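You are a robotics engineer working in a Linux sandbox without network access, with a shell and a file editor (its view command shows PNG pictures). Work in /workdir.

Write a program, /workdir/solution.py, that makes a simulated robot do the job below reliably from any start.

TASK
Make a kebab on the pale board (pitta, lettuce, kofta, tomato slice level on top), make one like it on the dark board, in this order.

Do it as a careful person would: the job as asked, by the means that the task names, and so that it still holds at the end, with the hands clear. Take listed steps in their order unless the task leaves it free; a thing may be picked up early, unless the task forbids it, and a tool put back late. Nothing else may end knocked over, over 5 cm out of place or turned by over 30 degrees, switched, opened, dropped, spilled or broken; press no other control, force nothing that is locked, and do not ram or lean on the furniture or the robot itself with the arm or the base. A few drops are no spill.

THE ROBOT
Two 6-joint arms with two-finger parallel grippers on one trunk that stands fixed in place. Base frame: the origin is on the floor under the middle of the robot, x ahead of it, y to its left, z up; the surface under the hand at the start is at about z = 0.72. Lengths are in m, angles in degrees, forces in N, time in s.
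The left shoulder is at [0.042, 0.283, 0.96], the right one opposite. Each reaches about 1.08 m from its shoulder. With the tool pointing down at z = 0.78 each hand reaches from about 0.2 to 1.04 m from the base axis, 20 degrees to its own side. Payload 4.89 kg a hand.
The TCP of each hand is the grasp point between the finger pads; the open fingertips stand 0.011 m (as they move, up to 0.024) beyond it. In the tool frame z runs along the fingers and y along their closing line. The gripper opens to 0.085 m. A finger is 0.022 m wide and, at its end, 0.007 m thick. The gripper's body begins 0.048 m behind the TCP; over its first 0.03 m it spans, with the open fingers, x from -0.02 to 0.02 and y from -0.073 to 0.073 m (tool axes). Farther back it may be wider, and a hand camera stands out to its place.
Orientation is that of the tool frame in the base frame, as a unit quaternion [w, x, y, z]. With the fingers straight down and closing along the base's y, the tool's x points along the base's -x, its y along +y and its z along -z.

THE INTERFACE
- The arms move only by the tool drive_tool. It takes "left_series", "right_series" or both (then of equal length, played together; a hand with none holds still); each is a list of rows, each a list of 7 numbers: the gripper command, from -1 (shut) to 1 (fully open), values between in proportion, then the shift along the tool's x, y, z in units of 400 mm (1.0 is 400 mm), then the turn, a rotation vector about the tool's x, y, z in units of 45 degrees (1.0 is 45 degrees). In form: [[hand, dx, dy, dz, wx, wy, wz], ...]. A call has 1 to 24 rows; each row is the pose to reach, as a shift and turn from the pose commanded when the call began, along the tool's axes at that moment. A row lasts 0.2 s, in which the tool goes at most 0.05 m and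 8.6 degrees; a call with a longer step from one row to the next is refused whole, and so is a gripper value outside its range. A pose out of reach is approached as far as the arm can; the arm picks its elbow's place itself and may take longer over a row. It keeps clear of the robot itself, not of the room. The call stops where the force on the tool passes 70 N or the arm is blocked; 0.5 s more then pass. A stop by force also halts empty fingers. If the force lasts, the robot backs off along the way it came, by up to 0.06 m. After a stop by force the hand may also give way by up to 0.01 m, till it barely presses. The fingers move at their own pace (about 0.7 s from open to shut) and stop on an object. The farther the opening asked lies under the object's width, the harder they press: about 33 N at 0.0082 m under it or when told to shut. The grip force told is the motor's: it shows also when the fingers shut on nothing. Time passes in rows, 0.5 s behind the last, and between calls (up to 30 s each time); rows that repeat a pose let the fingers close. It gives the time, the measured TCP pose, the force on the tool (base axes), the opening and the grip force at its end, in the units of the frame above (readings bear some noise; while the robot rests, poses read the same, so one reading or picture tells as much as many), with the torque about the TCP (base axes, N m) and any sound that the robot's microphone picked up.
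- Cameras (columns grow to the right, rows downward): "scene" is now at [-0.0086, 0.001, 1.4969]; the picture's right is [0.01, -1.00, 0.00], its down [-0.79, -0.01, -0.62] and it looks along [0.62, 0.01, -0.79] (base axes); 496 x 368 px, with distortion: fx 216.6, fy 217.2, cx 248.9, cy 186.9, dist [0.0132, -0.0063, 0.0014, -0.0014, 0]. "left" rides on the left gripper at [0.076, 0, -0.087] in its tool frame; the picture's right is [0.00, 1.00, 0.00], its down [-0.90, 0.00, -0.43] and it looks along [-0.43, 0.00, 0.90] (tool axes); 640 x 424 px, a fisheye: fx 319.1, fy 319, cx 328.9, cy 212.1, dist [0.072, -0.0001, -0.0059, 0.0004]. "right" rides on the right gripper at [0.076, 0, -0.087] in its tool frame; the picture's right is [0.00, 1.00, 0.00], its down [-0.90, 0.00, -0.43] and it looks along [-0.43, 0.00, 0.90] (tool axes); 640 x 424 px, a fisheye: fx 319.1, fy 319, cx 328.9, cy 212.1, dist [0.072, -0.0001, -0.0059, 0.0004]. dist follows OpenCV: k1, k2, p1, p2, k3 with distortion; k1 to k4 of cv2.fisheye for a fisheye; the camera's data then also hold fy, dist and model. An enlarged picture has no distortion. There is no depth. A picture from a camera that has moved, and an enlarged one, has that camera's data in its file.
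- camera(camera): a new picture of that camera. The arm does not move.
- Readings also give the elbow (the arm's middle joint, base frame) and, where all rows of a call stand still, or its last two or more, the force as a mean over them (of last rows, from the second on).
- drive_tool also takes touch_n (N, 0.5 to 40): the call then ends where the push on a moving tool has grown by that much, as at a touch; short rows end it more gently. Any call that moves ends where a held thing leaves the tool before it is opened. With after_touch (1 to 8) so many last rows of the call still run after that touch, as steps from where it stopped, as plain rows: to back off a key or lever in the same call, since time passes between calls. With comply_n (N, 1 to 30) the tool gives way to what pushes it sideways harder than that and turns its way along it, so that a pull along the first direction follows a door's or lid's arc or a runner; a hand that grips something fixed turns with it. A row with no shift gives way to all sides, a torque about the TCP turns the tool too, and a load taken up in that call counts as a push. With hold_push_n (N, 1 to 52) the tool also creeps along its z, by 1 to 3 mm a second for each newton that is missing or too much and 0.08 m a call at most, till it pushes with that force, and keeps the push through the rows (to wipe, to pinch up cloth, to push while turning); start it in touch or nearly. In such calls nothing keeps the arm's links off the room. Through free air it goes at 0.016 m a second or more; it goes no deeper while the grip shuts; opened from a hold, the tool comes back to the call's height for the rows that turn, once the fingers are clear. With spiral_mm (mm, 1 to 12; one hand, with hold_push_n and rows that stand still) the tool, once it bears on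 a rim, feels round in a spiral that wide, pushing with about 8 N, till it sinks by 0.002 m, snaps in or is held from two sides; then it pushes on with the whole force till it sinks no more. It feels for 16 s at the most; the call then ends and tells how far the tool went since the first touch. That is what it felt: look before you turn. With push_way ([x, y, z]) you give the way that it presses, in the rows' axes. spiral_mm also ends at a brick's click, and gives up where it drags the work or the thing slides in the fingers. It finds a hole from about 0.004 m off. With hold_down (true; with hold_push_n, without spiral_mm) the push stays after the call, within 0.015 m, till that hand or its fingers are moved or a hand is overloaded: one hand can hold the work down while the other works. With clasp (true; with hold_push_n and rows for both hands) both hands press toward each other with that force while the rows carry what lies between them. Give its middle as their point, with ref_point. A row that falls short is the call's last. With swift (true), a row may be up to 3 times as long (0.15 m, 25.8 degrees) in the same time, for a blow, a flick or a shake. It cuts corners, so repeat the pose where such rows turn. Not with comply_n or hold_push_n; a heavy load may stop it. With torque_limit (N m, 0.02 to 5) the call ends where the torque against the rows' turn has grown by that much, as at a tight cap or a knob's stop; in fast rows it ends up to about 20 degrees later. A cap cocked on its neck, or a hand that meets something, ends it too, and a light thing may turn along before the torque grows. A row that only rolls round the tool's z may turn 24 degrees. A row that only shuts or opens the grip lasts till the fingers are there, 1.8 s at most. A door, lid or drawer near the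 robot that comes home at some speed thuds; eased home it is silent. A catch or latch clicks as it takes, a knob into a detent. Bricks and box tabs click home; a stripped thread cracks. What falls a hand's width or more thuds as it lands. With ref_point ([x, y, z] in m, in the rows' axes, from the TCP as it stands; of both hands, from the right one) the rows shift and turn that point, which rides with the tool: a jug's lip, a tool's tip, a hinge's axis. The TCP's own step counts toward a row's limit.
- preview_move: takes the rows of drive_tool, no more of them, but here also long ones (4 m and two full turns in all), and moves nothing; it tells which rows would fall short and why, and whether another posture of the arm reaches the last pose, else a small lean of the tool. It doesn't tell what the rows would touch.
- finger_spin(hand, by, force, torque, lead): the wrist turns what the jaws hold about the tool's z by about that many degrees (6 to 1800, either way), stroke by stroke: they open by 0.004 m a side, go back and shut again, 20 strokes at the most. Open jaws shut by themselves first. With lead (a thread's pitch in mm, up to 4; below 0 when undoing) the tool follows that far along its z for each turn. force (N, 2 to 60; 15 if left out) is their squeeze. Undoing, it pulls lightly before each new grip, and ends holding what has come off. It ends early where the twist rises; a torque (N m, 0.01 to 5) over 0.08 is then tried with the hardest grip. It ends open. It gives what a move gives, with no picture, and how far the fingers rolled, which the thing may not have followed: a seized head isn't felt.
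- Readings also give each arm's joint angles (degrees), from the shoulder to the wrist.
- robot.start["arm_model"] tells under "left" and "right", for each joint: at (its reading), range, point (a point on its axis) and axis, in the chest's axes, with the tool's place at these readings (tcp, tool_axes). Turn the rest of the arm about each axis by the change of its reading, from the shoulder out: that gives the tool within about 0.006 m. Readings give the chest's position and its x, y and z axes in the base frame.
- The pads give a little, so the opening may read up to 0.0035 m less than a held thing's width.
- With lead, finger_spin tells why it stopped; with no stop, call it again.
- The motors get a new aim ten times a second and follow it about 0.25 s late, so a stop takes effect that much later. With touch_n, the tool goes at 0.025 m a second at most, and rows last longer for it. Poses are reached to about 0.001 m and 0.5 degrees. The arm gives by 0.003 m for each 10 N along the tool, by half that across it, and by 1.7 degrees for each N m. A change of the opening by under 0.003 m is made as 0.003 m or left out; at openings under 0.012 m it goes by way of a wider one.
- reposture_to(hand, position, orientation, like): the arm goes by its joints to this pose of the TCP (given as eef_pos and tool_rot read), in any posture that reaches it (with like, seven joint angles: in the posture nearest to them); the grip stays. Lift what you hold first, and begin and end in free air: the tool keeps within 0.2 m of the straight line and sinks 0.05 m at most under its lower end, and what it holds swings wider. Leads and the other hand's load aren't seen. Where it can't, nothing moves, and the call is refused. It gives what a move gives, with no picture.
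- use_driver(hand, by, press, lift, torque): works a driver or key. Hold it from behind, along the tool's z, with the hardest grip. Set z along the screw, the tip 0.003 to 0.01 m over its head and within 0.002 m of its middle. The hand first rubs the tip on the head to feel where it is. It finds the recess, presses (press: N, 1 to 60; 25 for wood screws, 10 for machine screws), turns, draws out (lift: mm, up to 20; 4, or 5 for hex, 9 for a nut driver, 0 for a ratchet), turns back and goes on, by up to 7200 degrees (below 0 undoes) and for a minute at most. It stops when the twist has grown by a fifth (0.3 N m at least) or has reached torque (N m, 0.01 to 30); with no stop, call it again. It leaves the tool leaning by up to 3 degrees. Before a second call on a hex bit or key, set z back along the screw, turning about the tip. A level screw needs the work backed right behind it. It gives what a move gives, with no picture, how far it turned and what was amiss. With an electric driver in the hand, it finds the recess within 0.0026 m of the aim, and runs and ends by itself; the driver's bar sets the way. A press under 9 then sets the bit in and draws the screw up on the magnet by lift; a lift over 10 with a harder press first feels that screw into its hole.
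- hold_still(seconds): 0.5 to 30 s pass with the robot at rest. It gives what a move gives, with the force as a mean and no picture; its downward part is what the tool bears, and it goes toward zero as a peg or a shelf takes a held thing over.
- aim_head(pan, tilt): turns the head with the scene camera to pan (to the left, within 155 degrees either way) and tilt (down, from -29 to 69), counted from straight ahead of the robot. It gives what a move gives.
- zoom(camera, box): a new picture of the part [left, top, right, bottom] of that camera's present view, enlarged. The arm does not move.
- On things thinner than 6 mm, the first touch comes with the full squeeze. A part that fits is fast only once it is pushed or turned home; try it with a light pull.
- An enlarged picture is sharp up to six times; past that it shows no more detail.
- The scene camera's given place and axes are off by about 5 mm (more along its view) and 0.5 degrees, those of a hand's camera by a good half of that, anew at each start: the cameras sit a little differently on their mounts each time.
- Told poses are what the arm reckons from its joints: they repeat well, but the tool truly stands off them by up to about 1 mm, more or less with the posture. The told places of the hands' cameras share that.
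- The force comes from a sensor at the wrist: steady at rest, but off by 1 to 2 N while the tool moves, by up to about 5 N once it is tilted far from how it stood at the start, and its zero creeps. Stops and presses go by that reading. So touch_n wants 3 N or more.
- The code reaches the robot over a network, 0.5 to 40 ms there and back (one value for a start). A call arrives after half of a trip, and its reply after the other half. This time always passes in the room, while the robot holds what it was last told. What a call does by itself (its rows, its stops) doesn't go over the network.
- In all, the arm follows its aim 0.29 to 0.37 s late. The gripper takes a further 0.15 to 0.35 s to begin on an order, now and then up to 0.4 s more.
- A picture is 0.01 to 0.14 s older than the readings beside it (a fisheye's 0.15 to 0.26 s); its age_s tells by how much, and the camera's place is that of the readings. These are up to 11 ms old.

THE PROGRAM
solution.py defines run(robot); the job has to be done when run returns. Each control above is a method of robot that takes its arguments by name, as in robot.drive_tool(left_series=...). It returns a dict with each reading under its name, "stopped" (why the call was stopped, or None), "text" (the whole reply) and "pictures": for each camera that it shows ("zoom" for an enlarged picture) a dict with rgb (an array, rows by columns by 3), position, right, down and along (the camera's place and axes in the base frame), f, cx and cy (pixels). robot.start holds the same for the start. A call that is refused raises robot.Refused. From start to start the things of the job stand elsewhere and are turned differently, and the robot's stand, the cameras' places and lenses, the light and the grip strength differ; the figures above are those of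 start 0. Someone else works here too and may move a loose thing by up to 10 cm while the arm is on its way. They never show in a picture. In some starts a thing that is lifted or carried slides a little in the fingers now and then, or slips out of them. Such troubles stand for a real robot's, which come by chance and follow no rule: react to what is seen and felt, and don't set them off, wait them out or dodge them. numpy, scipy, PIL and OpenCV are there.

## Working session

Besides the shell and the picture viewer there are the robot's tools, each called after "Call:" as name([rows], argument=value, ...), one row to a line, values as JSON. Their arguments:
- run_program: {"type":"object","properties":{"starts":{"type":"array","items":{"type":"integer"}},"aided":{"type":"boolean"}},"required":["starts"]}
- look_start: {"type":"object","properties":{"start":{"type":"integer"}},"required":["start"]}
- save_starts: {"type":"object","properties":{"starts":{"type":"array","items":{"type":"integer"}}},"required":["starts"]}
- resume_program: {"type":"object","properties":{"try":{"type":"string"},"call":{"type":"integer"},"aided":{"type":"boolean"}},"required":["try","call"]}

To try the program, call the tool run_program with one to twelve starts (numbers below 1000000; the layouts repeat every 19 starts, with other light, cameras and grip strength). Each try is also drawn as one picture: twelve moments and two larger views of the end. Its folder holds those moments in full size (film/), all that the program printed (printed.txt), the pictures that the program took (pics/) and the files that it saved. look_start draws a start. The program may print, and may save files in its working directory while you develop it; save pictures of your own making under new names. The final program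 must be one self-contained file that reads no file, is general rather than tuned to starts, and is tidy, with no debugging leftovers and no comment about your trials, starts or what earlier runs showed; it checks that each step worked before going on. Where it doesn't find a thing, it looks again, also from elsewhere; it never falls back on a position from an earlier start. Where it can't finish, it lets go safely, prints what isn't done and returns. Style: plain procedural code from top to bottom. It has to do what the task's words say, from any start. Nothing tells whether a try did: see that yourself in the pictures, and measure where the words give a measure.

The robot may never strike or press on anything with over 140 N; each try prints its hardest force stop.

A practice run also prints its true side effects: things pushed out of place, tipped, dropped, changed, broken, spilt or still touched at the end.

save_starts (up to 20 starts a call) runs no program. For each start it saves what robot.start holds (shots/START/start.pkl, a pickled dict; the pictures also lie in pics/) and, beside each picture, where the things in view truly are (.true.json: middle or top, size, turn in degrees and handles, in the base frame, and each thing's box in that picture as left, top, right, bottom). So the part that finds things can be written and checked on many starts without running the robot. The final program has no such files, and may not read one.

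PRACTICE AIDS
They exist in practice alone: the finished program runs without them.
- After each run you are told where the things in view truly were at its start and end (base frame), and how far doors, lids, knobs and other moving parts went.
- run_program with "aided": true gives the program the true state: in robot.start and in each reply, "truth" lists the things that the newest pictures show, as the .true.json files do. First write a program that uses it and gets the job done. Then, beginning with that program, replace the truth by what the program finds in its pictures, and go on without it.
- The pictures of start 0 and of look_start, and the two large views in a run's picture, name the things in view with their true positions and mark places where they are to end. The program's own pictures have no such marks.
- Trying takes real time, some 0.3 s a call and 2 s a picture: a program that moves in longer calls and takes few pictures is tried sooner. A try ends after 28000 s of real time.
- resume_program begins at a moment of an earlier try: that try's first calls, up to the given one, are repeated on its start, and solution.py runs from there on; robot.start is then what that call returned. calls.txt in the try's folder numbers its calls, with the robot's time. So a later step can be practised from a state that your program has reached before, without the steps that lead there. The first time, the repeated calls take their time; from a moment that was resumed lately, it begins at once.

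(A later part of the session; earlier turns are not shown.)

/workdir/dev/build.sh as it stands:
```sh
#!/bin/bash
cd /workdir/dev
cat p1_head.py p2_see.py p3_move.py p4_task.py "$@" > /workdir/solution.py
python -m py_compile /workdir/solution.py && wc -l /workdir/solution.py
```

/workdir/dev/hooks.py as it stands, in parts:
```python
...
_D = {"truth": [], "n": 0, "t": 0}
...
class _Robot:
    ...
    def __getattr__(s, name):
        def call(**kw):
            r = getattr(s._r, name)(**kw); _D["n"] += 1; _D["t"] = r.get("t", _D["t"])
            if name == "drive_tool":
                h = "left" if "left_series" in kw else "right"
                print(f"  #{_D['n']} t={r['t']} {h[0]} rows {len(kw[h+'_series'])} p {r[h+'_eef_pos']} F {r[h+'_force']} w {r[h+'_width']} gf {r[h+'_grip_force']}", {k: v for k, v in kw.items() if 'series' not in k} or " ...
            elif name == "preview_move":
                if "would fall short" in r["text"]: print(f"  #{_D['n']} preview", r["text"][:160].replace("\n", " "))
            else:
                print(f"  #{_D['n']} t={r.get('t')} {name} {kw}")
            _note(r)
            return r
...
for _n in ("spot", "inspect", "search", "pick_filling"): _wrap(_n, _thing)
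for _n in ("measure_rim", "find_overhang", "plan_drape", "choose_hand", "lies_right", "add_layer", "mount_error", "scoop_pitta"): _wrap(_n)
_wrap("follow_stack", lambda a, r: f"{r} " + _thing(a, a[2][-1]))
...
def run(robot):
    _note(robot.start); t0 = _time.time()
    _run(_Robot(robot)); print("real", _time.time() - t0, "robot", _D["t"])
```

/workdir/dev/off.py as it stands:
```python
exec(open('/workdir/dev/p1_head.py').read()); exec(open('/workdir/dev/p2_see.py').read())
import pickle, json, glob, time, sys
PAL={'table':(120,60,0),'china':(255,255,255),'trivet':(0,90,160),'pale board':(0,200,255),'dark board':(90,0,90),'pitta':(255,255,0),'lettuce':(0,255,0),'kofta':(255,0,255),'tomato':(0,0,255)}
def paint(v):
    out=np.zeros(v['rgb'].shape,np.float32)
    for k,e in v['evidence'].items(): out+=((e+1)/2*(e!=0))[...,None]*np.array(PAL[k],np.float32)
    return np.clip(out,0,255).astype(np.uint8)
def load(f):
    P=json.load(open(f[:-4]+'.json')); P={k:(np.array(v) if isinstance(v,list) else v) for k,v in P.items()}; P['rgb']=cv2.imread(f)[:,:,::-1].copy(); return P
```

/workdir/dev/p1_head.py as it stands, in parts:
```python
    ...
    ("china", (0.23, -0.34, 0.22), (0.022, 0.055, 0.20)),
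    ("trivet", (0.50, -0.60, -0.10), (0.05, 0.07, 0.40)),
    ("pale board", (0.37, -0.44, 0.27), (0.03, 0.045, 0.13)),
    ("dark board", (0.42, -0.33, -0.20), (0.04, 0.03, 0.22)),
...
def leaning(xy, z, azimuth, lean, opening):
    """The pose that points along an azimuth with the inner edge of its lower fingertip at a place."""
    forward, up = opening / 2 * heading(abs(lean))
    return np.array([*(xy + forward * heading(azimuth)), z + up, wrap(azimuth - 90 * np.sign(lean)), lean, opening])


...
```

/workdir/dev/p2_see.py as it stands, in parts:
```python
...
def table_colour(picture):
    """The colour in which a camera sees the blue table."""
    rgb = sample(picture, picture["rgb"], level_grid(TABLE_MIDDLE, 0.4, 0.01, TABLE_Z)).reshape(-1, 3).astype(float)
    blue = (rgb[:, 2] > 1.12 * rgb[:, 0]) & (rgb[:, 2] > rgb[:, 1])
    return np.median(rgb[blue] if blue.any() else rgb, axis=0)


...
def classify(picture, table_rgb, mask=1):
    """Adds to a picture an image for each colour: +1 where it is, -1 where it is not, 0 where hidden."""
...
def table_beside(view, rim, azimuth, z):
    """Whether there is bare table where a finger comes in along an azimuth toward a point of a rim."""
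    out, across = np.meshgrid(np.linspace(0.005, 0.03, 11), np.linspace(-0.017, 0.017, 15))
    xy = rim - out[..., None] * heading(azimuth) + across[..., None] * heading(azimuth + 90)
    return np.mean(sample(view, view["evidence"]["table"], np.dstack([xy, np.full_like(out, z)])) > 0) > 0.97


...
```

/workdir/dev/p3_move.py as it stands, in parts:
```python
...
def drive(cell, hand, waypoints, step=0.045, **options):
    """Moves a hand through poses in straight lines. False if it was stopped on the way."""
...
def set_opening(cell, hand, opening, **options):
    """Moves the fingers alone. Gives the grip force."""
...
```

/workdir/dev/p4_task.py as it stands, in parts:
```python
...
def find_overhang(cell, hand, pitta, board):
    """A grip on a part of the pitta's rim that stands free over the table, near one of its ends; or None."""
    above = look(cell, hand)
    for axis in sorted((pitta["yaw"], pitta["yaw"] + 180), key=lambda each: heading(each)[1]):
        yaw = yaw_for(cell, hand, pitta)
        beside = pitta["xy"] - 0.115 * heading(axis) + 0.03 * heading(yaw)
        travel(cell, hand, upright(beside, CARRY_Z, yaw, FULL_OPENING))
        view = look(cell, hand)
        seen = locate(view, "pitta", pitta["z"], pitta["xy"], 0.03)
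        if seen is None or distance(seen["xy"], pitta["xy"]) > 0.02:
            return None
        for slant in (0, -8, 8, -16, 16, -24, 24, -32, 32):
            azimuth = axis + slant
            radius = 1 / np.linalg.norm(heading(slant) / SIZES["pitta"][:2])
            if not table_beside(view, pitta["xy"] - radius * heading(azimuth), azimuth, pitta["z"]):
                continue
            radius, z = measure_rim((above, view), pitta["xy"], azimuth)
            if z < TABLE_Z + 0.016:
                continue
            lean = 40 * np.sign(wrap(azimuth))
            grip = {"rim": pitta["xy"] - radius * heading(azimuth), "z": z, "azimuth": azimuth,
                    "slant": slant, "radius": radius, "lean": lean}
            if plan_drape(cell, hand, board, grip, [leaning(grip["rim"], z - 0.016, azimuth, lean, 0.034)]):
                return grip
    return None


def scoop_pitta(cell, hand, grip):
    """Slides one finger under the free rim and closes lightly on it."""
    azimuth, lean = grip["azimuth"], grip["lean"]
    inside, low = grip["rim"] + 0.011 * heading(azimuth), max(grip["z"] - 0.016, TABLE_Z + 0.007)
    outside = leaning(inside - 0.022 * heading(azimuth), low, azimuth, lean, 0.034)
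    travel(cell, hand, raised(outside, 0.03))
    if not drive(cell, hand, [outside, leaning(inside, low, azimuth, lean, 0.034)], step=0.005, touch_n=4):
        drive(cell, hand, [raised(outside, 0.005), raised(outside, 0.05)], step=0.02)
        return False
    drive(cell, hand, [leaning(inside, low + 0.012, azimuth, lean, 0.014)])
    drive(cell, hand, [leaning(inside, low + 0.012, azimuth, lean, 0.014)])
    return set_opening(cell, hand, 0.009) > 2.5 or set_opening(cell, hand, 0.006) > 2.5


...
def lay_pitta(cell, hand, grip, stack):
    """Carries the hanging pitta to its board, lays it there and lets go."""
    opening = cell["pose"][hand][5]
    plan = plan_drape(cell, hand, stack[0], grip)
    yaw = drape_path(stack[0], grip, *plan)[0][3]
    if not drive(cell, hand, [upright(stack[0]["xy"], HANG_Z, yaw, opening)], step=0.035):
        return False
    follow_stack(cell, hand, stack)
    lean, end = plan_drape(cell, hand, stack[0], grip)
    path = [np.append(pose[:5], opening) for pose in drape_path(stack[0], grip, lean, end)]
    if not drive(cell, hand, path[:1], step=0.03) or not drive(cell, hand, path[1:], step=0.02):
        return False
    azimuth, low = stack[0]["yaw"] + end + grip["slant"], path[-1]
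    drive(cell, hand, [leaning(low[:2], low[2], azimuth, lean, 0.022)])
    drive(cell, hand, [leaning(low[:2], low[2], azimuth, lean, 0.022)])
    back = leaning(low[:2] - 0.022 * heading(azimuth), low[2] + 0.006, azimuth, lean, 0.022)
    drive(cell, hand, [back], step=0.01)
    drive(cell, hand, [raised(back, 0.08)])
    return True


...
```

View /tmp/a.png

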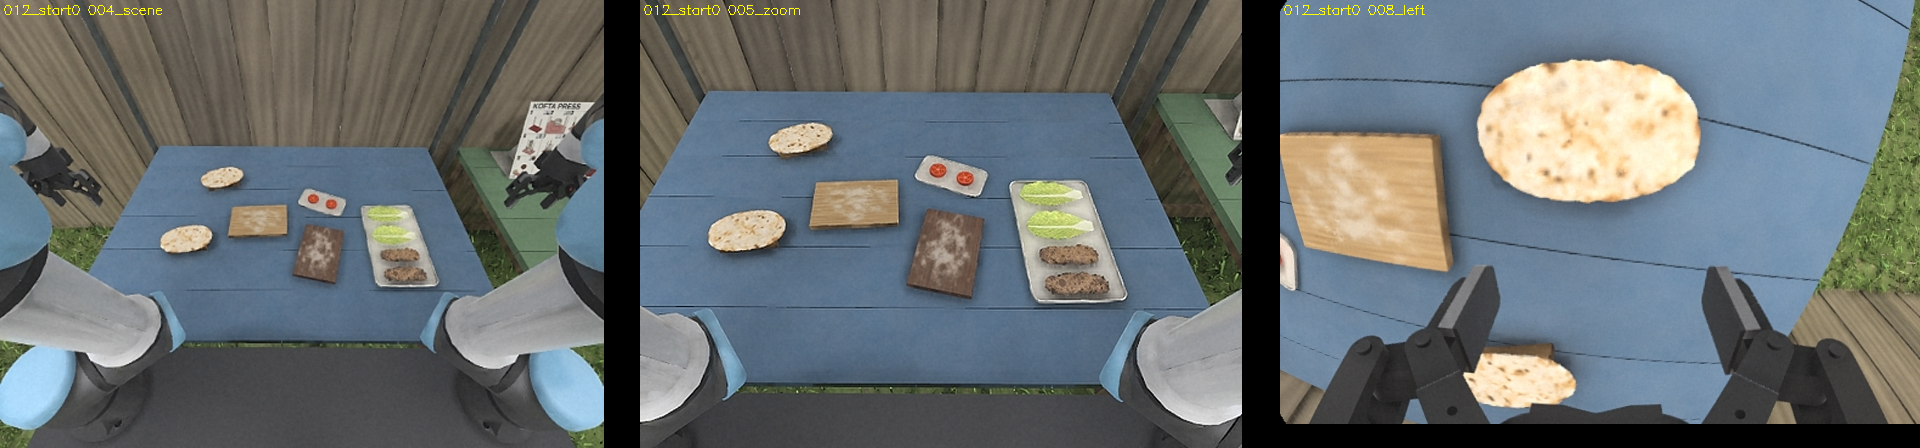

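Call:
run_program(starts=[0], aided=true)

```text
start 0: the program ran to its end; ended at 243 s after 198 calls; force stops 0; side effects: none; picture: runs/013_start0/film.png
truly, at the start (base frame, m): warm pitta middle [0.524, 0.403, 0.751]; warm pitta middle [0.839, 0.341, 0.751]; cos lettuce leaf middle [0.555, -0.323, 0.732], turned -89.0 degrees; cos lettuce leaf middle [0.653, -0.321, 0.732], turned -89.0 degrees; lamb kofta middle [0.401, -0.33, 0.734]; lamb kofta middle [0.473, -0.331, 0.733]; tomato slice middle [0.738, -0.039, 0.729]; tomato slice middle [0.709, -0.109, 0.729]; pale board middle [0.622, 0.167, 0.729], turned -87.0 degrees; dark board middle [0.485, -0.055, 0.729], turned 168.0 degrees; white fillings tray middle [0.531, -0.325, 0.726], turned -89.0 degrees; slatted trivet middle [0.524, 0.403, 0.734], turned -83.0 degrees; slatted trivet middle [0.839, 0.341, 0.734], turned -71.0 degrees; white tomato dish middle [0.724, -0.074, 0.724], turned -112.0 degrees
truly, at the end (base frame, m): warm pitta middle [0.622, 0.17, 0.741]; warm pitta middle [0.479, -0.053, 0.741]; cos lettuce leaf middle [0.488, -0.055, 0.75], turned -17.0 degrees; cos lettuce leaf middle [0.622, 0.166, 0.75], turned -90.0 degrees; lamb kofta middle [0.489, -0.056, 0.756]; lamb kofta middle [0.622, 0.162, 0.756]; tomato slice middle [0.487, -0.054, 0.77]; tomato slice middle [0.623, 0.166, 0.77]; pale board middle [0.622, 0.167, 0.729], turned -87.0 degrees; dark board middle [0.485, -0.055, 0.729], turned 168.0 degrees; slatted trivet middle [0.524, 0.403, 0.734], turned -83.0 degrees; white fillings tray middle [0.531, -0.325, 0.726], turned -89.0 degrees
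t=None camera {'camera': 'right'}
 spot: tomato [ 0.738 -0.038] yaw 0 z 0.7240 fit 0.82 | err [0. 1.] true z 0.729 yaw None
  #184 t=225.2 r rows 1 p [0.7382, -0.0386, 0.7659] F [-0.5, 0.0, 0.5] w 0.0584 gf 0.1   
  #185 t=227.8 r rows 11 p [0.7376, -0.0385, 0.743] F [-0.5, -0.3, 1.1] w 0.0584 gf 0.4 {'touch_n': 3} STOP stopped in row 10 (right hand): the force on the tool changed by as much as was asked; the commanded pose now  
  #186 t=228.6 r rows 1 p [0.7386, -0.0387, 0.747] F [-0.4, -0.1, -0.1] w 0.0584 gf 0.0   
  #187 t=230.0 r rows 1 p [0.7386, -0.0385, 0.7475] F [-0.7, 0.0, 0.2] w 0.0429 gf 1.8   
  #188 t=231.2 r rows 1 p [0.7385, -0.0384, 0.7481] F [-0.4, -0.1, 1.1] w 0.0403 gf 4.4   
 pick_filling: tomato [ 0.738 -0.038] yaw 0 z 0.7240 fit 0.82 | err [0. 0.] true z 0.729 yaw None
  #189 t=233.4 r rows 8 p [0.5411, 0.0108, 0.8418] F [-0.2, 0.1, -0.3] w 0.0399 gf 3.7   
      TRUTH t=233.4 tomato slice [0.541, 0.011, 0.821] yaw None tilt None top 0.826 corners [[0.532, 0.032, 0.822], [0.52, 0.003, 0.821], [0.549, -0.01, 0.822], [0.562, 0.019, 0.821]]
  #190 t=None camera {'camera': 'right'}
 follow_stack: True kofta [ 0.487 -0.055] yaw 161 z 0.7495 fit 0.58 | err [-2.  1.] true z 0.756 yaw None
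  #191 t=234.9 r rows 4 p [0.4868, -0.0544, 0.8143] F [-0.2, 0.3, -0.3] w 0.0399 gf 3.4   
      TRUTH t=234.9 tomato slice [0.486, -0.054, 0.794] yaw None tilt None top 0.799 corners [[0.478, -0.033, 0.794], [0.465, -0.062, 0.794], [0.495, -0.075, 0.794], [0.508, -0.046, 0.794]]
  #192 t=236.7 r rows 6 p [0.4871, -0.0543, 0.7919] F [-0.1, 0.1, 0.0] w 0.0399 gf 3.2 {'touch_n': 3}  
      TRUTH t=236.7 tomato slice [0.487, -0.054, 0.771] yaw None tilt None top 0.776 corners [[0.478, -0.033, 0.772], [0.465, -0.062, 0.771], [0.495, -0.075, 0.772], [0.508, -0.046, 0.771]]
  #193 t=237.9 r rows 1 p [0.4872, -0.0544, 0.7919] F [-0.1, -0.6, 0.2] w 0.062 gf 0.1   
  #194 t=239.1 r rows 3 p [0.4872, -0.0542, 0.8224] F [-0.5, 0.1, -0.4] w 0.062 gf 0.0   
 choose_hand: right
  #196 t=240.3 r rows 3 p [0.5149, -0.0645, 0.8866] F [-0.5, 0.3, -0.4] w 0.0581 gf 0.2   
  #197 t=None camera {'camera': 'right'}
 spot: tomato [ 0.486 -0.053] yaw 0 z 0.7675 fit 0.78 | err [-1.  1.] true z 0.77 yaw None
 inspect: tomato [ 0.486 -0.053] yaw 0 z 0.7675 fit 0.78 | err [-1.  1.] true z 0.77 yaw None
 lies_right: True
 add_layer: True
  #198 t=243.4 r rows 12 p [0.4478, -0.559, 1.0116] F [-0.3, -0.5, 0.3] w 0.0851 gf 0.1   
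Both kebabs are made.
real 877.1441683769226 robot 243.4
```

View /workdir/runs/013_start0/film.png

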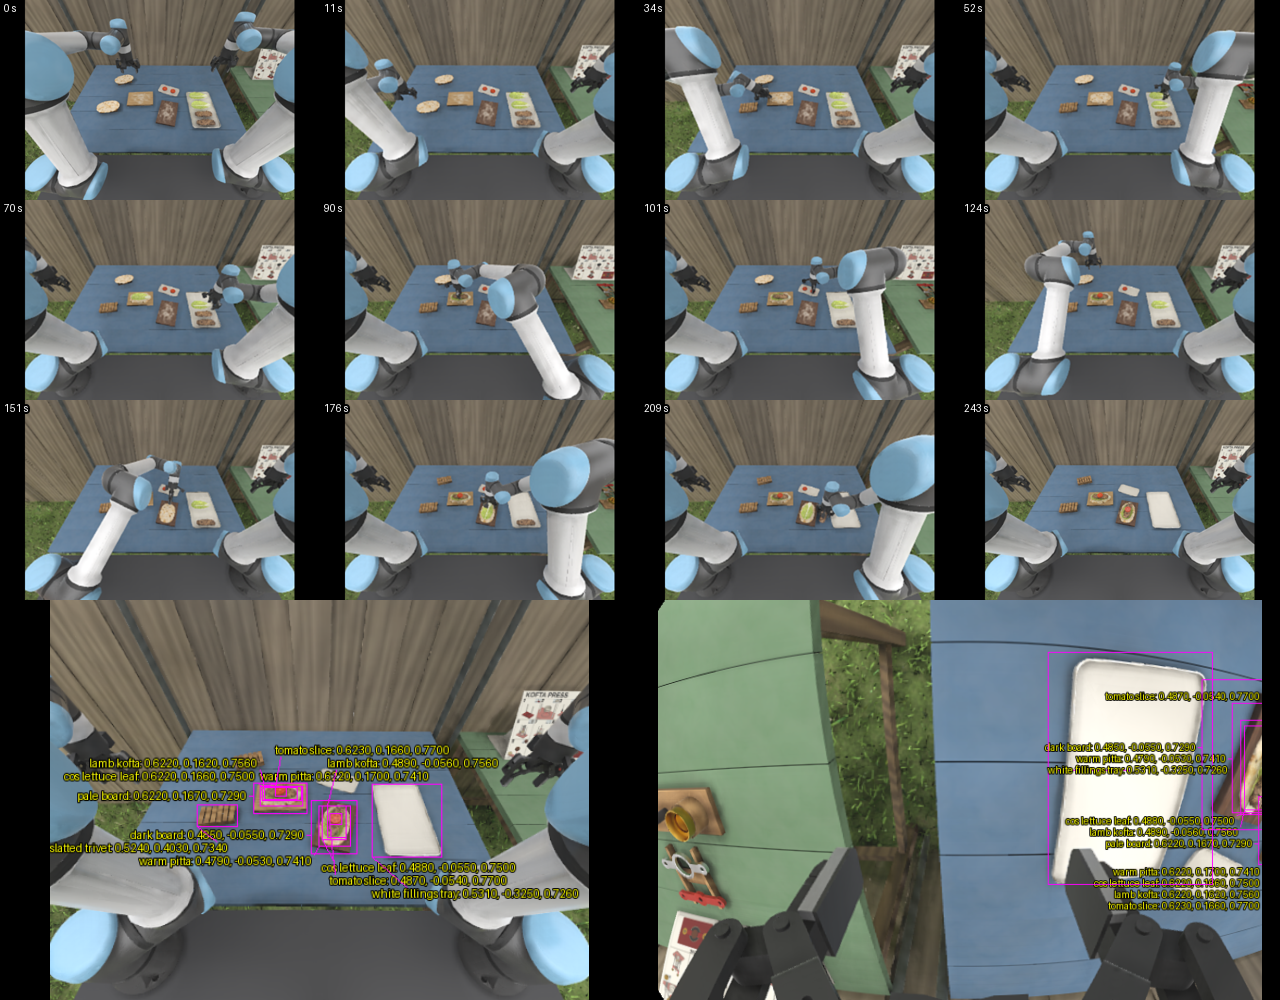

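```bash
cd /workdir; sed -e 's/ corners.*//' -e 's/yaw None tilt None//' -e 's/STOP stopped in row/STOP/' -e 's/(right hand): the force on the tool changed.*/touch/' runs/013_start0/printed.txt | grep -v camera | cut -c1-170 | sed -n '32,175p'
```

```text
 spot: pitta [0.524 0.402] yaw 97 z 0.7480 fit 0.66 | err [ 0. -1.] true z 0.751 yaw None
 inspect: pitta [0.524 0.402] yaw 97 z 0.7480 fit 0.66 | err [ 0. -1.] true z 0.751 yaw None
 lies_right: False
  #9 t=10.8 l rows 3 p [0.5389, 0.5199, 0.831] F [-0.4, -0.2, 1.0] w 0.0851 gf 0.1   
 measure_rim: (np.float64(0.08700000000000005), np.float64(0.748))
 plan_drape: (np.float64(-40.0), 180)
 find_overhang: {'rim': array([0.5134, 0.4884]), 'z': np.float64(0.748), 'azimuth': np.float64(277.0), 'slant': 0, 'radius': np.float64(0.08700000000000005), 'lean': np.f
  #12 t=13.3 l rows 8 p [0.5113, 0.5009, 0.7906] F [0.6, -1.1, 1.2] w 0.034 gf 0.0   
  #13 t=16.3 l rows 12 p [0.5142, 0.4786, 0.7602] F [0.7, -0.7, 0.4] w 0.034 gf 0.0 {'touch_n': 4}  
  #14 t=17.6 l rows 1 p [0.5129, 0.4876, 0.7668] F [0.3, -1.1, 0.5] w 0.0145 gf 0.3   
  #15 t=18.4 l rows 1 p [0.5129, 0.4875, 0.7667] F [0.4, -1.3, 0.9] w 0.0145 gf 0.1   
  #16 t=19.6 l rows 1 p [0.5129, 0.4876, 0.7669] F [0.5, -1.3, 1.1] w 0.0089 gf 0.1   
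  #17 t=20.8 l rows 1 p [0.5129, 0.4875, 0.7671] F [0.6, -1.7, 1.5] w 0.0017 gf 8.7   
 scoop_pitta: True
  #18 t=24.6 l rows 16 p [0.5263, 0.383, 0.9794] F [-0.6, 0.5, -0.5] w 0.0013 gf 8.8   
      TRUTH t=24.6 warm pitta [0.527, 0.38, 0.859]  top 0.968
 plan_drape: (np.float64(-40.0), 180)
  #20 t=26.6 l rows 7 p [0.6238, 0.1759, 0.9789] F [0.2, 0.5, -0.2] w 0.0013 gf 8.8   
      TRUTH t=26.6 warm pitta [0.625, 0.18, 0.859]  top 0.967
 follow_stack: True pale board [0.622 0.165] yaw 93 z 0.7200 fit 0.49 | err [ 0. -2.] true z 0.729 yaw -87.0
      TRUTH t=None warm pitta [0.624, 0.175, 0.858]  top 0.967
 plan_drape: (np.float64(-40.0), 180)
  #23 t=28.7 l rows 6 p [0.6256, 0.0977, 0.9732] F [0.4, -1.3, -0.1] w 0.0017 gf 9.1   
      TRUTH t=28.7 warm pitta [0.626, 0.084, 0.859]  top 0.964
  #24 t=33.5 l rows 21 p [0.6176, 0.2556, 0.7632] F [0.8, -1.1, 1.0] w 0.0013 gf 9.4   
      TRUTH t=33.5 warm pitta [0.622, 0.172, 0.743]  top 0.757
  #25 t=34.9 l rows 1 p [0.6175, 0.2471, 0.7693] F [0.7, -1.1, 0.4] w 0.0221 gf 0.1   
  #26 t=35.7 l rows 1 p [0.6175, 0.2471, 0.7693] F [0.8, -1.0, 0.6] w 0.0221 gf 0.1   
  #27 t=36.9 l rows 3 p [0.6164, 0.2687, 0.7752] F [0.7, -1.4, 0.6] w 0.0221 gf 0.1   
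  #28 t=38.0 l rows 3 p [0.6164, 0.2691, 0.8547] F [0.6, -1.1, 0.0] w 0.0221 gf 0.1   
 choose_hand: left
  #30 t=39.9 l rows 6 p [0.6515, 0.1662, 0.8892] F [-0.5, 0.6, 0.0] w 0.0851 gf 0.1   
 spot: pitta [0.622 0.166] yaw 90 z 0.7380 fit 0.60 | err [ 0. -4.] true z 0.741 yaw None
 inspect: pitta [0.622 0.166] yaw 90 z 0.7380 fit 0.60 | err [ 0. -4.] true z 0.741 yaw None
 lies_right: True
 add_layer: True
  #32 t=42.9 l rows 11 p [0.4498, 0.56, 1.0109] F [-0.2, -0.3, -0.3] w 0.0851 gf 0.0   
 choose_hand: right
  #34 t=46.7 r rows 12 p [0.6607, -0.3435, 0.8406] F [0.1, -0.2, -0.2] w 0.0703 gf 0.0   
 spot: lettuce [ 0.653 -0.319] yaw 91 z 0.7240 fit 0.84 | err [0. 2.] true z 0.732 yaw -89.0
 inspect: lettuce [ 0.653 -0.319] yaw 91 z 0.7240 fit 0.84 | err [0. 2.] true z 0.732 yaw -89.0
 lies_right: False
  #36 t=48.7 r rows 2 p [0.6537, -0.3569, 0.7805] F [-0.3, 0.1, -0.3] w 0.0703 gf 0.1   
 spot: lettuce [ 0.653 -0.32 ] yaw 91 z 0.7240 fit 0.73 | err [0. 1.] true z 0.732 yaw -89.0
  #38 t=49.6 r rows 1 p [0.6538, -0.3581, 0.7621] F [-0.2, -0.2, 0.2] w 0.0703 gf 0.0   
  #39 t=52.1 r rows 11 p [0.6538, -0.358, 0.7421] F [-0.2, -0.3, -0.2] w 0.0703 gf 0.0 {'touch_n': 3} STOP 10 touch
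  #40 t=52.9 r rows 1 p [0.6537, -0.3579, 0.7464] F [0.0, -0.4, -0.4] w 0.0703 gf 0.0   
  #41 t=54.1 r rows 1 p [0.6536, -0.3578, 0.7467] F [-0.1, -0.1, 0.3] w 0.0644 gf 2.2   
  #42 t=55.3 r rows 1 p [0.6536, -0.3577, 0.7469] F [-0.3, -0.3, 2.3] w 0.0624 gf 8.9   
 pick_filling: lettuce [ 0.653 -0.32 ] yaw 91 z 0.7240 fit 0.73 | err [0. 1.] true z 0.732 yaw -89.0
  #43 t=59.2 r rows 15 p [0.7444, 0.1366, 0.8369] F [-0.1, -0.2, 0.0] w 0.0624 gf 7.7   
      TRUTH t=59.2 cos lettuce leaf [0.744, 0.174, 0.822] yaw -90.0 tilt 3 top None
 follow_stack: True pitta [0.622 0.166] yaw 90 z 0.7380 fit 0.60 | err [ 0. -4.] true z 0.741 yaw None
  #45 t=60.9 r rows 5 p [0.6225, 0.1277, 0.7886] F [-0.3, -0.4, 0.4] w 0.0624 gf 8.5   
      TRUTH t=60.9 cos lettuce leaf [0.623, 0.165, 0.773] yaw -90.0 tilt 3 top None
  #46 t=62.7 r rows 6 p [0.623, 0.1278, 0.7666] F [0.2, -0.2, 1.1] w 0.0624 gf 8.6 {'touch_n': 3}  
      TRUTH t=62.7 cos lettuce leaf [0.623, 0.165, 0.751] yaw -90.0 tilt 3 top None
  #47 t=64.3 r rows 1 p [0.623, 0.1278, 0.7665] F [0.1, -0.1, 0.5] w 0.0749 gf 0.0   
  #48 t=65.5 r rows 3 p [0.6224, 0.1275, 0.7961] F [-0.3, -0.3, -0.6] w 0.0749 gf 0.1   
 choose_hand: right
  #50 t=67.1 r rows 2 p [0.6224, 0.1364, 0.8615] F [-0.2, -0.4, -0.2] w 0.0709 gf 0.1   
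 spot: lettuce [0.622 0.167] yaw 90 z 0.7450 fit 0.85 | err [0. 2.] true z 0.751 yaw -90.0
 inspect: lettuce [0.622 0.167] yaw 90 z 0.7450 fit 0.85 | err [0. 2.] true z 0.751 yaw -90.0
 lies_right: True
 add_layer: True
 choose_hand: right
  #53 t=70.3 r rows 12 p [0.4807, -0.351, 0.8437] F [0.0, 0.2, -0.6] w 0.0587 gf 0.0   
 spot: kofta [ 0.473 -0.327] yaw 92 z 0.7240 fit 0.57 | err [0. 4.] true z 0.733 yaw None
 inspect: kofta [ 0.473 -0.327] yaw 92 z 0.7240 fit 0.57 | err [0. 4.] true z 0.733 yaw None
 lies_right: False
  #55 t=71.6 r rows 3 p [0.474, -0.3271, 0.7839] F [0.0, 0.0, -0.1] w 0.0587 gf 0.1   
 spot: kofta [ 0.472 -0.326] yaw 91 z 0.7240 fit 0.59 | err [-1.  5.] true z 0.733 yaw None
  #57 t=72.6 r rows 1 p [0.4732, -0.3262, 0.7655] F [-0.3, -0.1, 0.6] w 0.0587 gf 0.1   
  #58 t=75.2 r rows 11 p [0.4741, -0.3263, 0.7431] F [-0.1, 0.1, 0.2] w 0.0587 gf 0.1 {'touch_n': 3} STOP 10 touch
  #59 t=76.0 r rows 1 p [0.4713, -0.3255, 0.7504] F [0.2, -0.3, -0.9] w 0.0587 gf 0.0   
  #60 t=77.2 r rows 1 p [0.4715, -0.3266, 0.7509] F [0.2, -0.3, 0.5] w 0.0363 gf 2.2   
  #61 t=78.6 r rows 1 p [0.4715, -0.3263, 0.7512] F [-0.3, -0.2, 0.8] w 0.0333 gf 2.8   
  #62 t=79.8 r rows 1 p [0.4714, -0.3261, 0.7515] F [-0.2, 0.1, 0.9] w 0.0307 gf 4.8   
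 pick_filling: kofta [ 0.472 -0.326] yaw 91 z 0.7240 fit 0.59 | err [0. 4.] true z 0.733 yaw None
  #63 t=84.0 r rows 14 p [0.4973, 0.1359, 0.845] F [-0.4, -0.2, -1.1] w 0.0304 gf 4.1   
      TRUTH t=84.0 lamb kofta [0.497, 0.132, 0.821]  top 0.837
 follow_stack: True lettuce [0.622 0.167] yaw 90 z 0.7450 fit 0.85 | err [0. 2.] true z 0.751 yaw -90.0
  #65 t=86.0 r rows 6 p [0.6225, 0.1663, 0.8008] F [-0.4, 0.2, -0.9] w 0.0304 gf 3.3   
      TRUTH t=86.0 lamb kofta [0.623, 0.162, 0.777]  top 0.793
  #66 t=88.7 r rows 6 p [0.6217, 0.1669, 0.7791] F [0.0, -0.4, -0.9] w 0.0304 gf 4.4 {'touch_n': 3}  
      TRUTH t=88.7 lamb kofta [0.622, 0.162, 0.759]  top 0.771
  #67 t=89.8 r rows 1 p [0.6216, 0.1671, 0.779] F [0.0, -0.6, -0.1] w 0.0525 gf 0.1   
  #68 t=91.0 r rows 3 p [0.6215, 0.167, 0.8082] F [-0.2, -0.3, 0.1] w 0.0525 gf 0.1   
 choose_hand: right
  #70 t=92.2 r rows 3 p [0.6219, 0.1366, 0.8694] F [-0.1, -0.2, -0.4] w 0.0584 gf 0.1   
 spot: kofta [0.622 0.167] yaw 89 z 0.7495 fit 0.53 | err [0. 5.] true z 0.757 yaw None
 inspect: kofta [0.622 0.167] yaw 89 z 0.7495 fit 0.53 | err [0. 5.] true z 0.757 yaw None
 lies_right: True
 add_layer: True
 choose_hand: right
  #73 t=94.4 r rows 7 p [0.7186, -0.133, 0.8436] F [-0.1, 0.2, -0.2] w 0.0584 gf 0.0   
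 spot: tomato [ 0.708 -0.108] yaw 0 z 0.7240 fit 0.87 | err [-1.  1.] true z 0.729 yaw None
 inspect: tomato [ 0.708 -0.108] yaw 0 z 0.7240 fit 0.87 | err [-1.  1.] true z 0.729 yaw None
 lies_right: False
  #75 t=95.7 r rows 3 p [0.7069, -0.1081, 0.7837] F [-0.3, 0.0, 0.0] w 0.0584 gf 0.0   
 spot: tomato [ 0.708 -0.108] yaw 0 z 0.7240 fit 0.83 | err [-1.  1.] true z 0.729 yaw None
  #77 t=96.6 r rows 1 p [0.7074, -0.1079, 0.7657] F [0.1, -0.4, 0.1] w 0.0584 gf 0.0   
  #78 t=99.2 r rows 11 p [0.7078, -0.1081, 0.7431] F [-0.3, -0.6, 0.9] w 0.0584 gf 0.0 {'touch_n': 3} STOP 10 touch
  #79 t=100.0 r rows 1 p [0.7074, -0.1081, 0.7472] F [0.0, -0.2, -0.1] w 0.0584 gf 0.1   
  #80 t=101.1 r rows 1 p [0.7073, -0.1081, 0.7474] F [-0.1, 0.0, 0.3] w 0.0429 gf 1.8   
  #81 t=102.3 r rows 1 p [0.7073, -0.1081, 0.7477] F [0.0, 0.0, 0.9] w 0.0399 gf 3.5   
 pick_filling: tomato [ 0.708 -0.108] yaw 0 z 0.7240 fit 0.83 | err [0. 1.] true z 0.729 yaw None
  #82 t=105.5 r rows 9 p [0.7021, 0.1345, 0.842] F [0.3, -0.2, -0.4] w 0.0399 gf 3.3   
      TRUTH t=105.5 tomato slice [0.702, 0.134, 0.822]  top 0.827
 follow_stack: True kofta [0.622 0.167] yaw 89 z 0.7495 fit 0.53 | err [0. 5.] true z 0.757 yaw None
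  #84 t=107.8 r rows 4 p [0.6235, 0.1672, 0.8142] F [0.0, 0.0, -0.2] w 0.0399 gf 3.8   
      TRUTH t=107.8 tomato slice [0.624, 0.166, 0.794]  top 0.799
  #85 t=109.6 r rows 6 p [0.623, 0.167, 0.7922] F [-0.1, -0.3, 0.3] w 0.0399 gf 4.4 {'touch_n': 3}  
      TRUTH t=109.6 tomato slice [0.623, 0.166, 0.772]  top 0.777
  #86 t=110.8 r rows 1 p [0.6229, 0.167, 0.7923] F [0.3, -0.1, 0.4] w 0.062 gf 0.1   
  #87 t=112.0 r rows 3 p [0.623, 0.1671, 0.8224] F [-0.4, 0.0, -0.4] w 0.062 gf 0.1   
 choose_hand: right
  #89 t=113.2 r rows 3 p [0.6227, 0.1367, 0.8864] F [-0.2, -0.4, -0.2] w 0.0581 gf 0.0   
 spot: tomato [0.623 0.167] yaw 0 z 0.7675 fit 0.78 | err [0. 1.] true z 0.77 yaw None
 inspect: tomato [0.623 0.167] yaw 0 z 0.7675 fit 0.78 | err [0. 1.] true z 0.77 yaw None
 lies_right: True
 add_layer: True
  #91 t=117.4 r rows 17 p [0.4472, -0.5587, 1.0113] F [-0.6, -0.2, -0.5] w 0.0851 gf 0.1   
 choose_hand: left
  #93 t=120.2 l rows 11 p [0.8724, 0.3615, 0.8978] F [-1.1, -0.1, 0.3] w 0.0851 gf 0.0   
 spot: pitta [0.841 0.338] yaw 108 z 0.7480 fit 0.71 | err [ 2. -3.] true z 0.751 yaw None
 inspect: pitta [0.841 0.338] yaw 108 z 0.7480 fit 0.71 | err [ 2. -3.] true z 0.751 yaw None
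 lies_right: False
  #96 t=121.6 l rows 3 p [0.8327, 0.4553, 0.8299] F [-0.3, 0.0, 0.1] w 0.0851 gf 0.1   
  #98 t=124.3 l rows 6 p [0.9036, 0.238, 0.8295] F [-0.5, 0.6, 0.0] w 0.0851 gf 0.1   
 measure_rim: (np.float64(0.08400000000000005), np.float64(0.754))
 plan_drape: (np.float64(40.0), 0)
 find_overhang: {'rim': array([0.867 , 0.2581]), 'z': np.float64(0.754), 'azimuth': np.float64(108.0), 'slant': 0, 'radius': np.float64(0.08400000000000005), 'lean': np.f
  #101 t=127.7 l rows 8 p [0.8689, 0.2451, 0.7955] F [0.0, 1.5, -0.2] w 0.0343 gf 0.0   
  #102 t=130.7 l rows 12 p [0.8623, 0.2658, 0.7656] F [-0.2, 1.1, -0.7] w 0.0343 gf 0.1 {'touch_n': 4}  
  #103 t=132.2 l rows 1 p [0.865, 0.2575, 0.7716] F [0.1, 1.7, -0.7] w 0.0145 gf 0.1   
  #104 t=132.9 l rows 1 p [0.865, 0.2576, 0.7717] F [0.3, 1.4, -0.8] w 0.0145 gf 0.0   
  #105 t=133.9 l rows 1 p [0.865, 0.2575, 0.7717] F [-0.1, 1.7, -0.6] w 0.0092 gf 0.3   
  #106 t=135.1 l rows 1 p [0.865, 0.2576, 0.7718] F [-0.1, 1.4, -0.3] w 0.0013 gf 6.2   
 scoop_pitta: True
  #107 t=139.1 l rows 16 p [0.8338, 0.3585, 0.9779] F [-0.7, 0.3, -1.2] w 0.0013 gf 5.8   
      TRUTH t=139.1 warm pitta [0.832, 0.37, 0.843]  top 0.963
 plan_drape: (np.float64(40.0), 0)
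  #109 t=142.9 l rows 16 p [0.4832, -0.0485, 0.979] F [-0.4, 0.1, -0.4] w 0.0013 gf 5.3   
```

```bash
cd /workdir; ls runs/013_start0/pics/*.png | xargs -n1 basename | tr '\n' ' '; cat > dev/pv.py <<'E'
exec(open('/workdir/dev/off.py').read())
# pv.py rundir cols names... : picture beside its classification
d=sys.argv[1]; cols=int(sys.argv[2]); ims=[]
for n in sys.argv[3:]:
    f=glob.glob(f'{d}/pics/{int(n):03d}_*.png')[0]; P=load(f); cam=f[:-4].split('_')[-1]
    v=classify(P,table_colour(load(f'{d}/pics/000_{cam if cam!="zoom" else "scene"}.png')))
    im=cv2.resize(np.hstack([P['rgb'][...,::-1],paint(v)]),(960,318),interpolation=cv2.INTER_AREA); cv2.putText(im,n,(3,14),0,.5,(0,255,255),1); ims.append(im)
while len(ims)%cols: ims.append(ims[0]*0)
cv2.imwrite('/tmp/a.png',np.vstack([np.hstack(ims[i:i+cols]) for i in range(0,len(ims),cols)]))
E
python dev/pv.py runs/013_start0 2 98 22 32 45 65 84 91 198
```

```text
000_left.png 000_right.png 000_scene.png 004_scene.png 005_zoom.png 008_left.png 009_left.png 012_left.png 025_left.png 037_left.png 042_right.png 044_right.png 053_right.png 061_right.png 065_right.png 067_right.png 077_right.png 085_right.png 088_right.png 091_right.png 099_right.png 107_right.png 112_left.png 113_left.png 115_left.png 118_left.png 131_left.png 142_left.png 147_right.png 149_right.png 156_right.png 164_right.png 167_right.png 169_right.png 175_right.png 177_right.png 185_right.png 189_right.png 191_right.png 199_right.png 207_right.png 210_right.png 212_right.png 220_right.png 227_right.png Traceback (most recent call last):
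  File "/workdir/dev/pv.py", line 5, in <module>
    f=glob.glob(f'{d}/pics/{int(n):03d}_*.png')[0]; P=load(f); cam=f[:-4].split('_')[-1]
      ~~~~~~~~~~~~~~~~~~~~~~~~~~~~~~~~~~~~~~~~~^^^
IndexError: list index out of range
```

View /tmp/a.png

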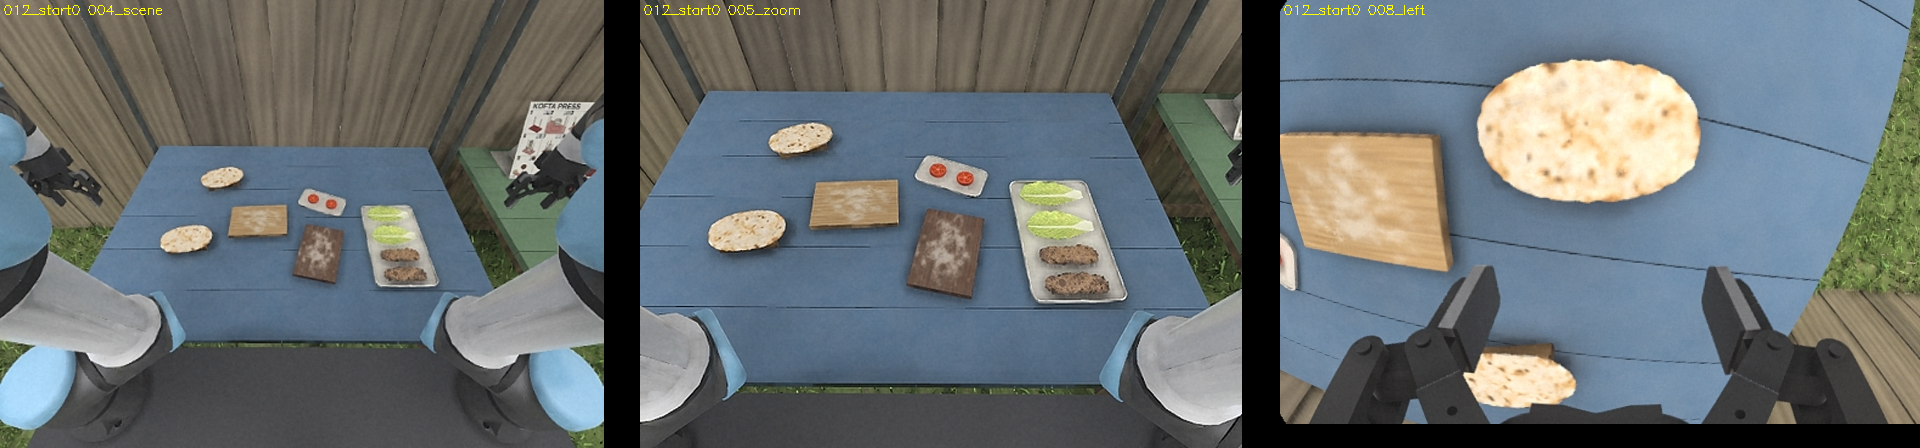

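```bash
cd /workdir; python dev/pv.py runs/013_start0 2 115 25 37 53 77 99 107 142
```

```text
(no output)
```

View /tmp/a.png

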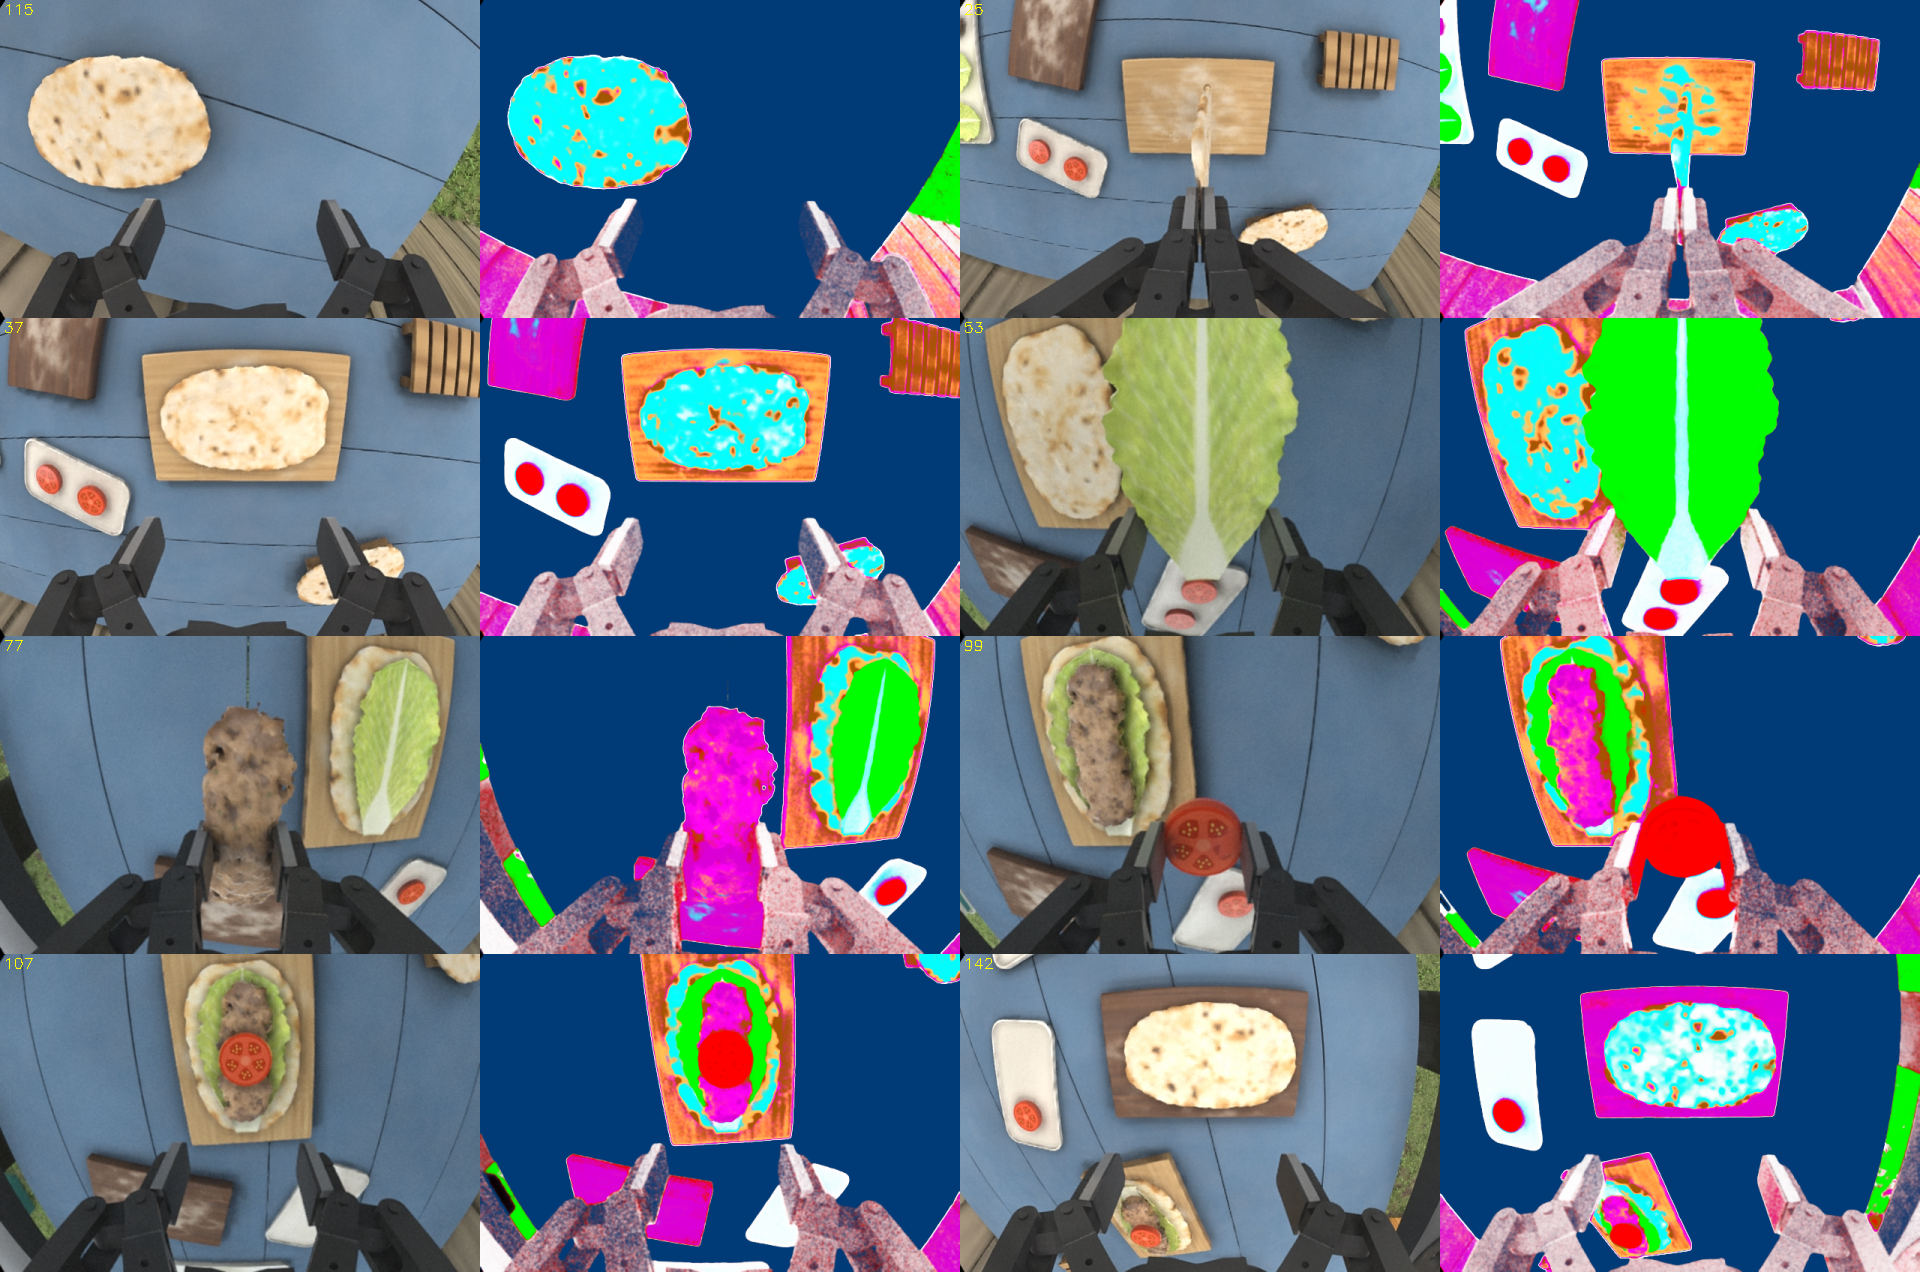

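```bash
cd /workdir/dev && python - <<'E'
s=open('p1_head.py').read()
s=s.replace('("trivet", (0.50, -0.60, -0.10), (0.05, 0.07, 0.40))','("trivet", (0.50, -0.60, -0.15), (0.05, 0.07, 0.20))')
s=s.replace('("pale board", (0.37, -0.44, 0.27), (0.03, 0.045, 0.13))','("pale board", (0.38, -0.46, 0.27), (0.03, 0.05, 0.13))')
open('p1_head.py','w').write(s)
s=open('p2_see.py').read()
s=s.replace("np.linspace(0.005, 0.03, 11)","np.linspace(0.007, 0.03, 11)")
open('p2_see.py','w').write(s)
s=open('p4_task.py').read()
s=s.replace('''table_beside(view, pitta["xy"] - radius''','''table_beside(view, seen["xy"] - radius''')
s=s.replace('''    drive(cell, hand, [leaning(inside, low + 0.012, azimuth, lean, 0.014)])
    drive(cell, hand, [leaning(inside, low + 0.012, azimuth, lean, 0.014)])
    return set_opening(cell, hand, 0.009) > 2.5 or set_opening(cell, hand, 0.006) > 2.5''','''    drive(cell, hand, [leaning(inside, low + 0.012, azimuth, lean, 0.014)])
    return set_opening(cell, hand, 0.007) > 2.5 or set_opening(cell, hand, 0.004) > 2.5''')
s=s.replace('''    drive(cell, hand, [leaning(low[:2], low[2], azimuth, lean, 0.022)])
    drive(cell, hand, [leaning(low[:2], low[2], azimuth, lean, 0.022)])
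''','''    drive(cell, hand, [leaning(low[:2], low[2], azimuth, lean, 0.022)])
''')
open('p4_task.py','w').write(s)
s=open('hooks.py').read()
s=s.replace('''                if "would fall short" in r["text"]''','''                _D["n"] += 0
                if "would fall short" in r["text"]''')
s=s.replace('"scoop_pitta")','"scoop_pitta", "table_beside")')
s+='''
print = (lambda p: lambda *a: p(*a, file=_D.setdefault("f", open("log.txt", "w", buffering=1))))(print) if False else print
'''
s=s.replace('''
print = (lambda p: lambda *a: p(*a, file=_D.setdefault("f", open("log.txt", "w", buffering=1))))(print) if False else print
''','')
s=s.replace('''print("real", _time.time() - t0, "robot", _D["t"])''','''print("." * 1500); print("real", t0, _time.time() - t0, "robot", _D["t"])''')
open('hooks.py','w').write(s)
E
cat > lg.sh <<'E'
#!/bin/bash
sed -e 's/ corners.*//' -e 's/yaw None tilt None//' -e 's/STOP stopped in row/STOP/' -e 's/(\(right\|left\) hand): the force on the tool changed.*/touch/' -e 's/np.float64//g' -e 's/0000000[0-9]*//g' /workdir/runs/$1*/printed.txt | grep -v "camera\|^\.\.\.\." | cut -c1-190
E
chmod +x lg.sh; ./build.sh hooks.py
```

```text
784 /workdir/solution.py
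```

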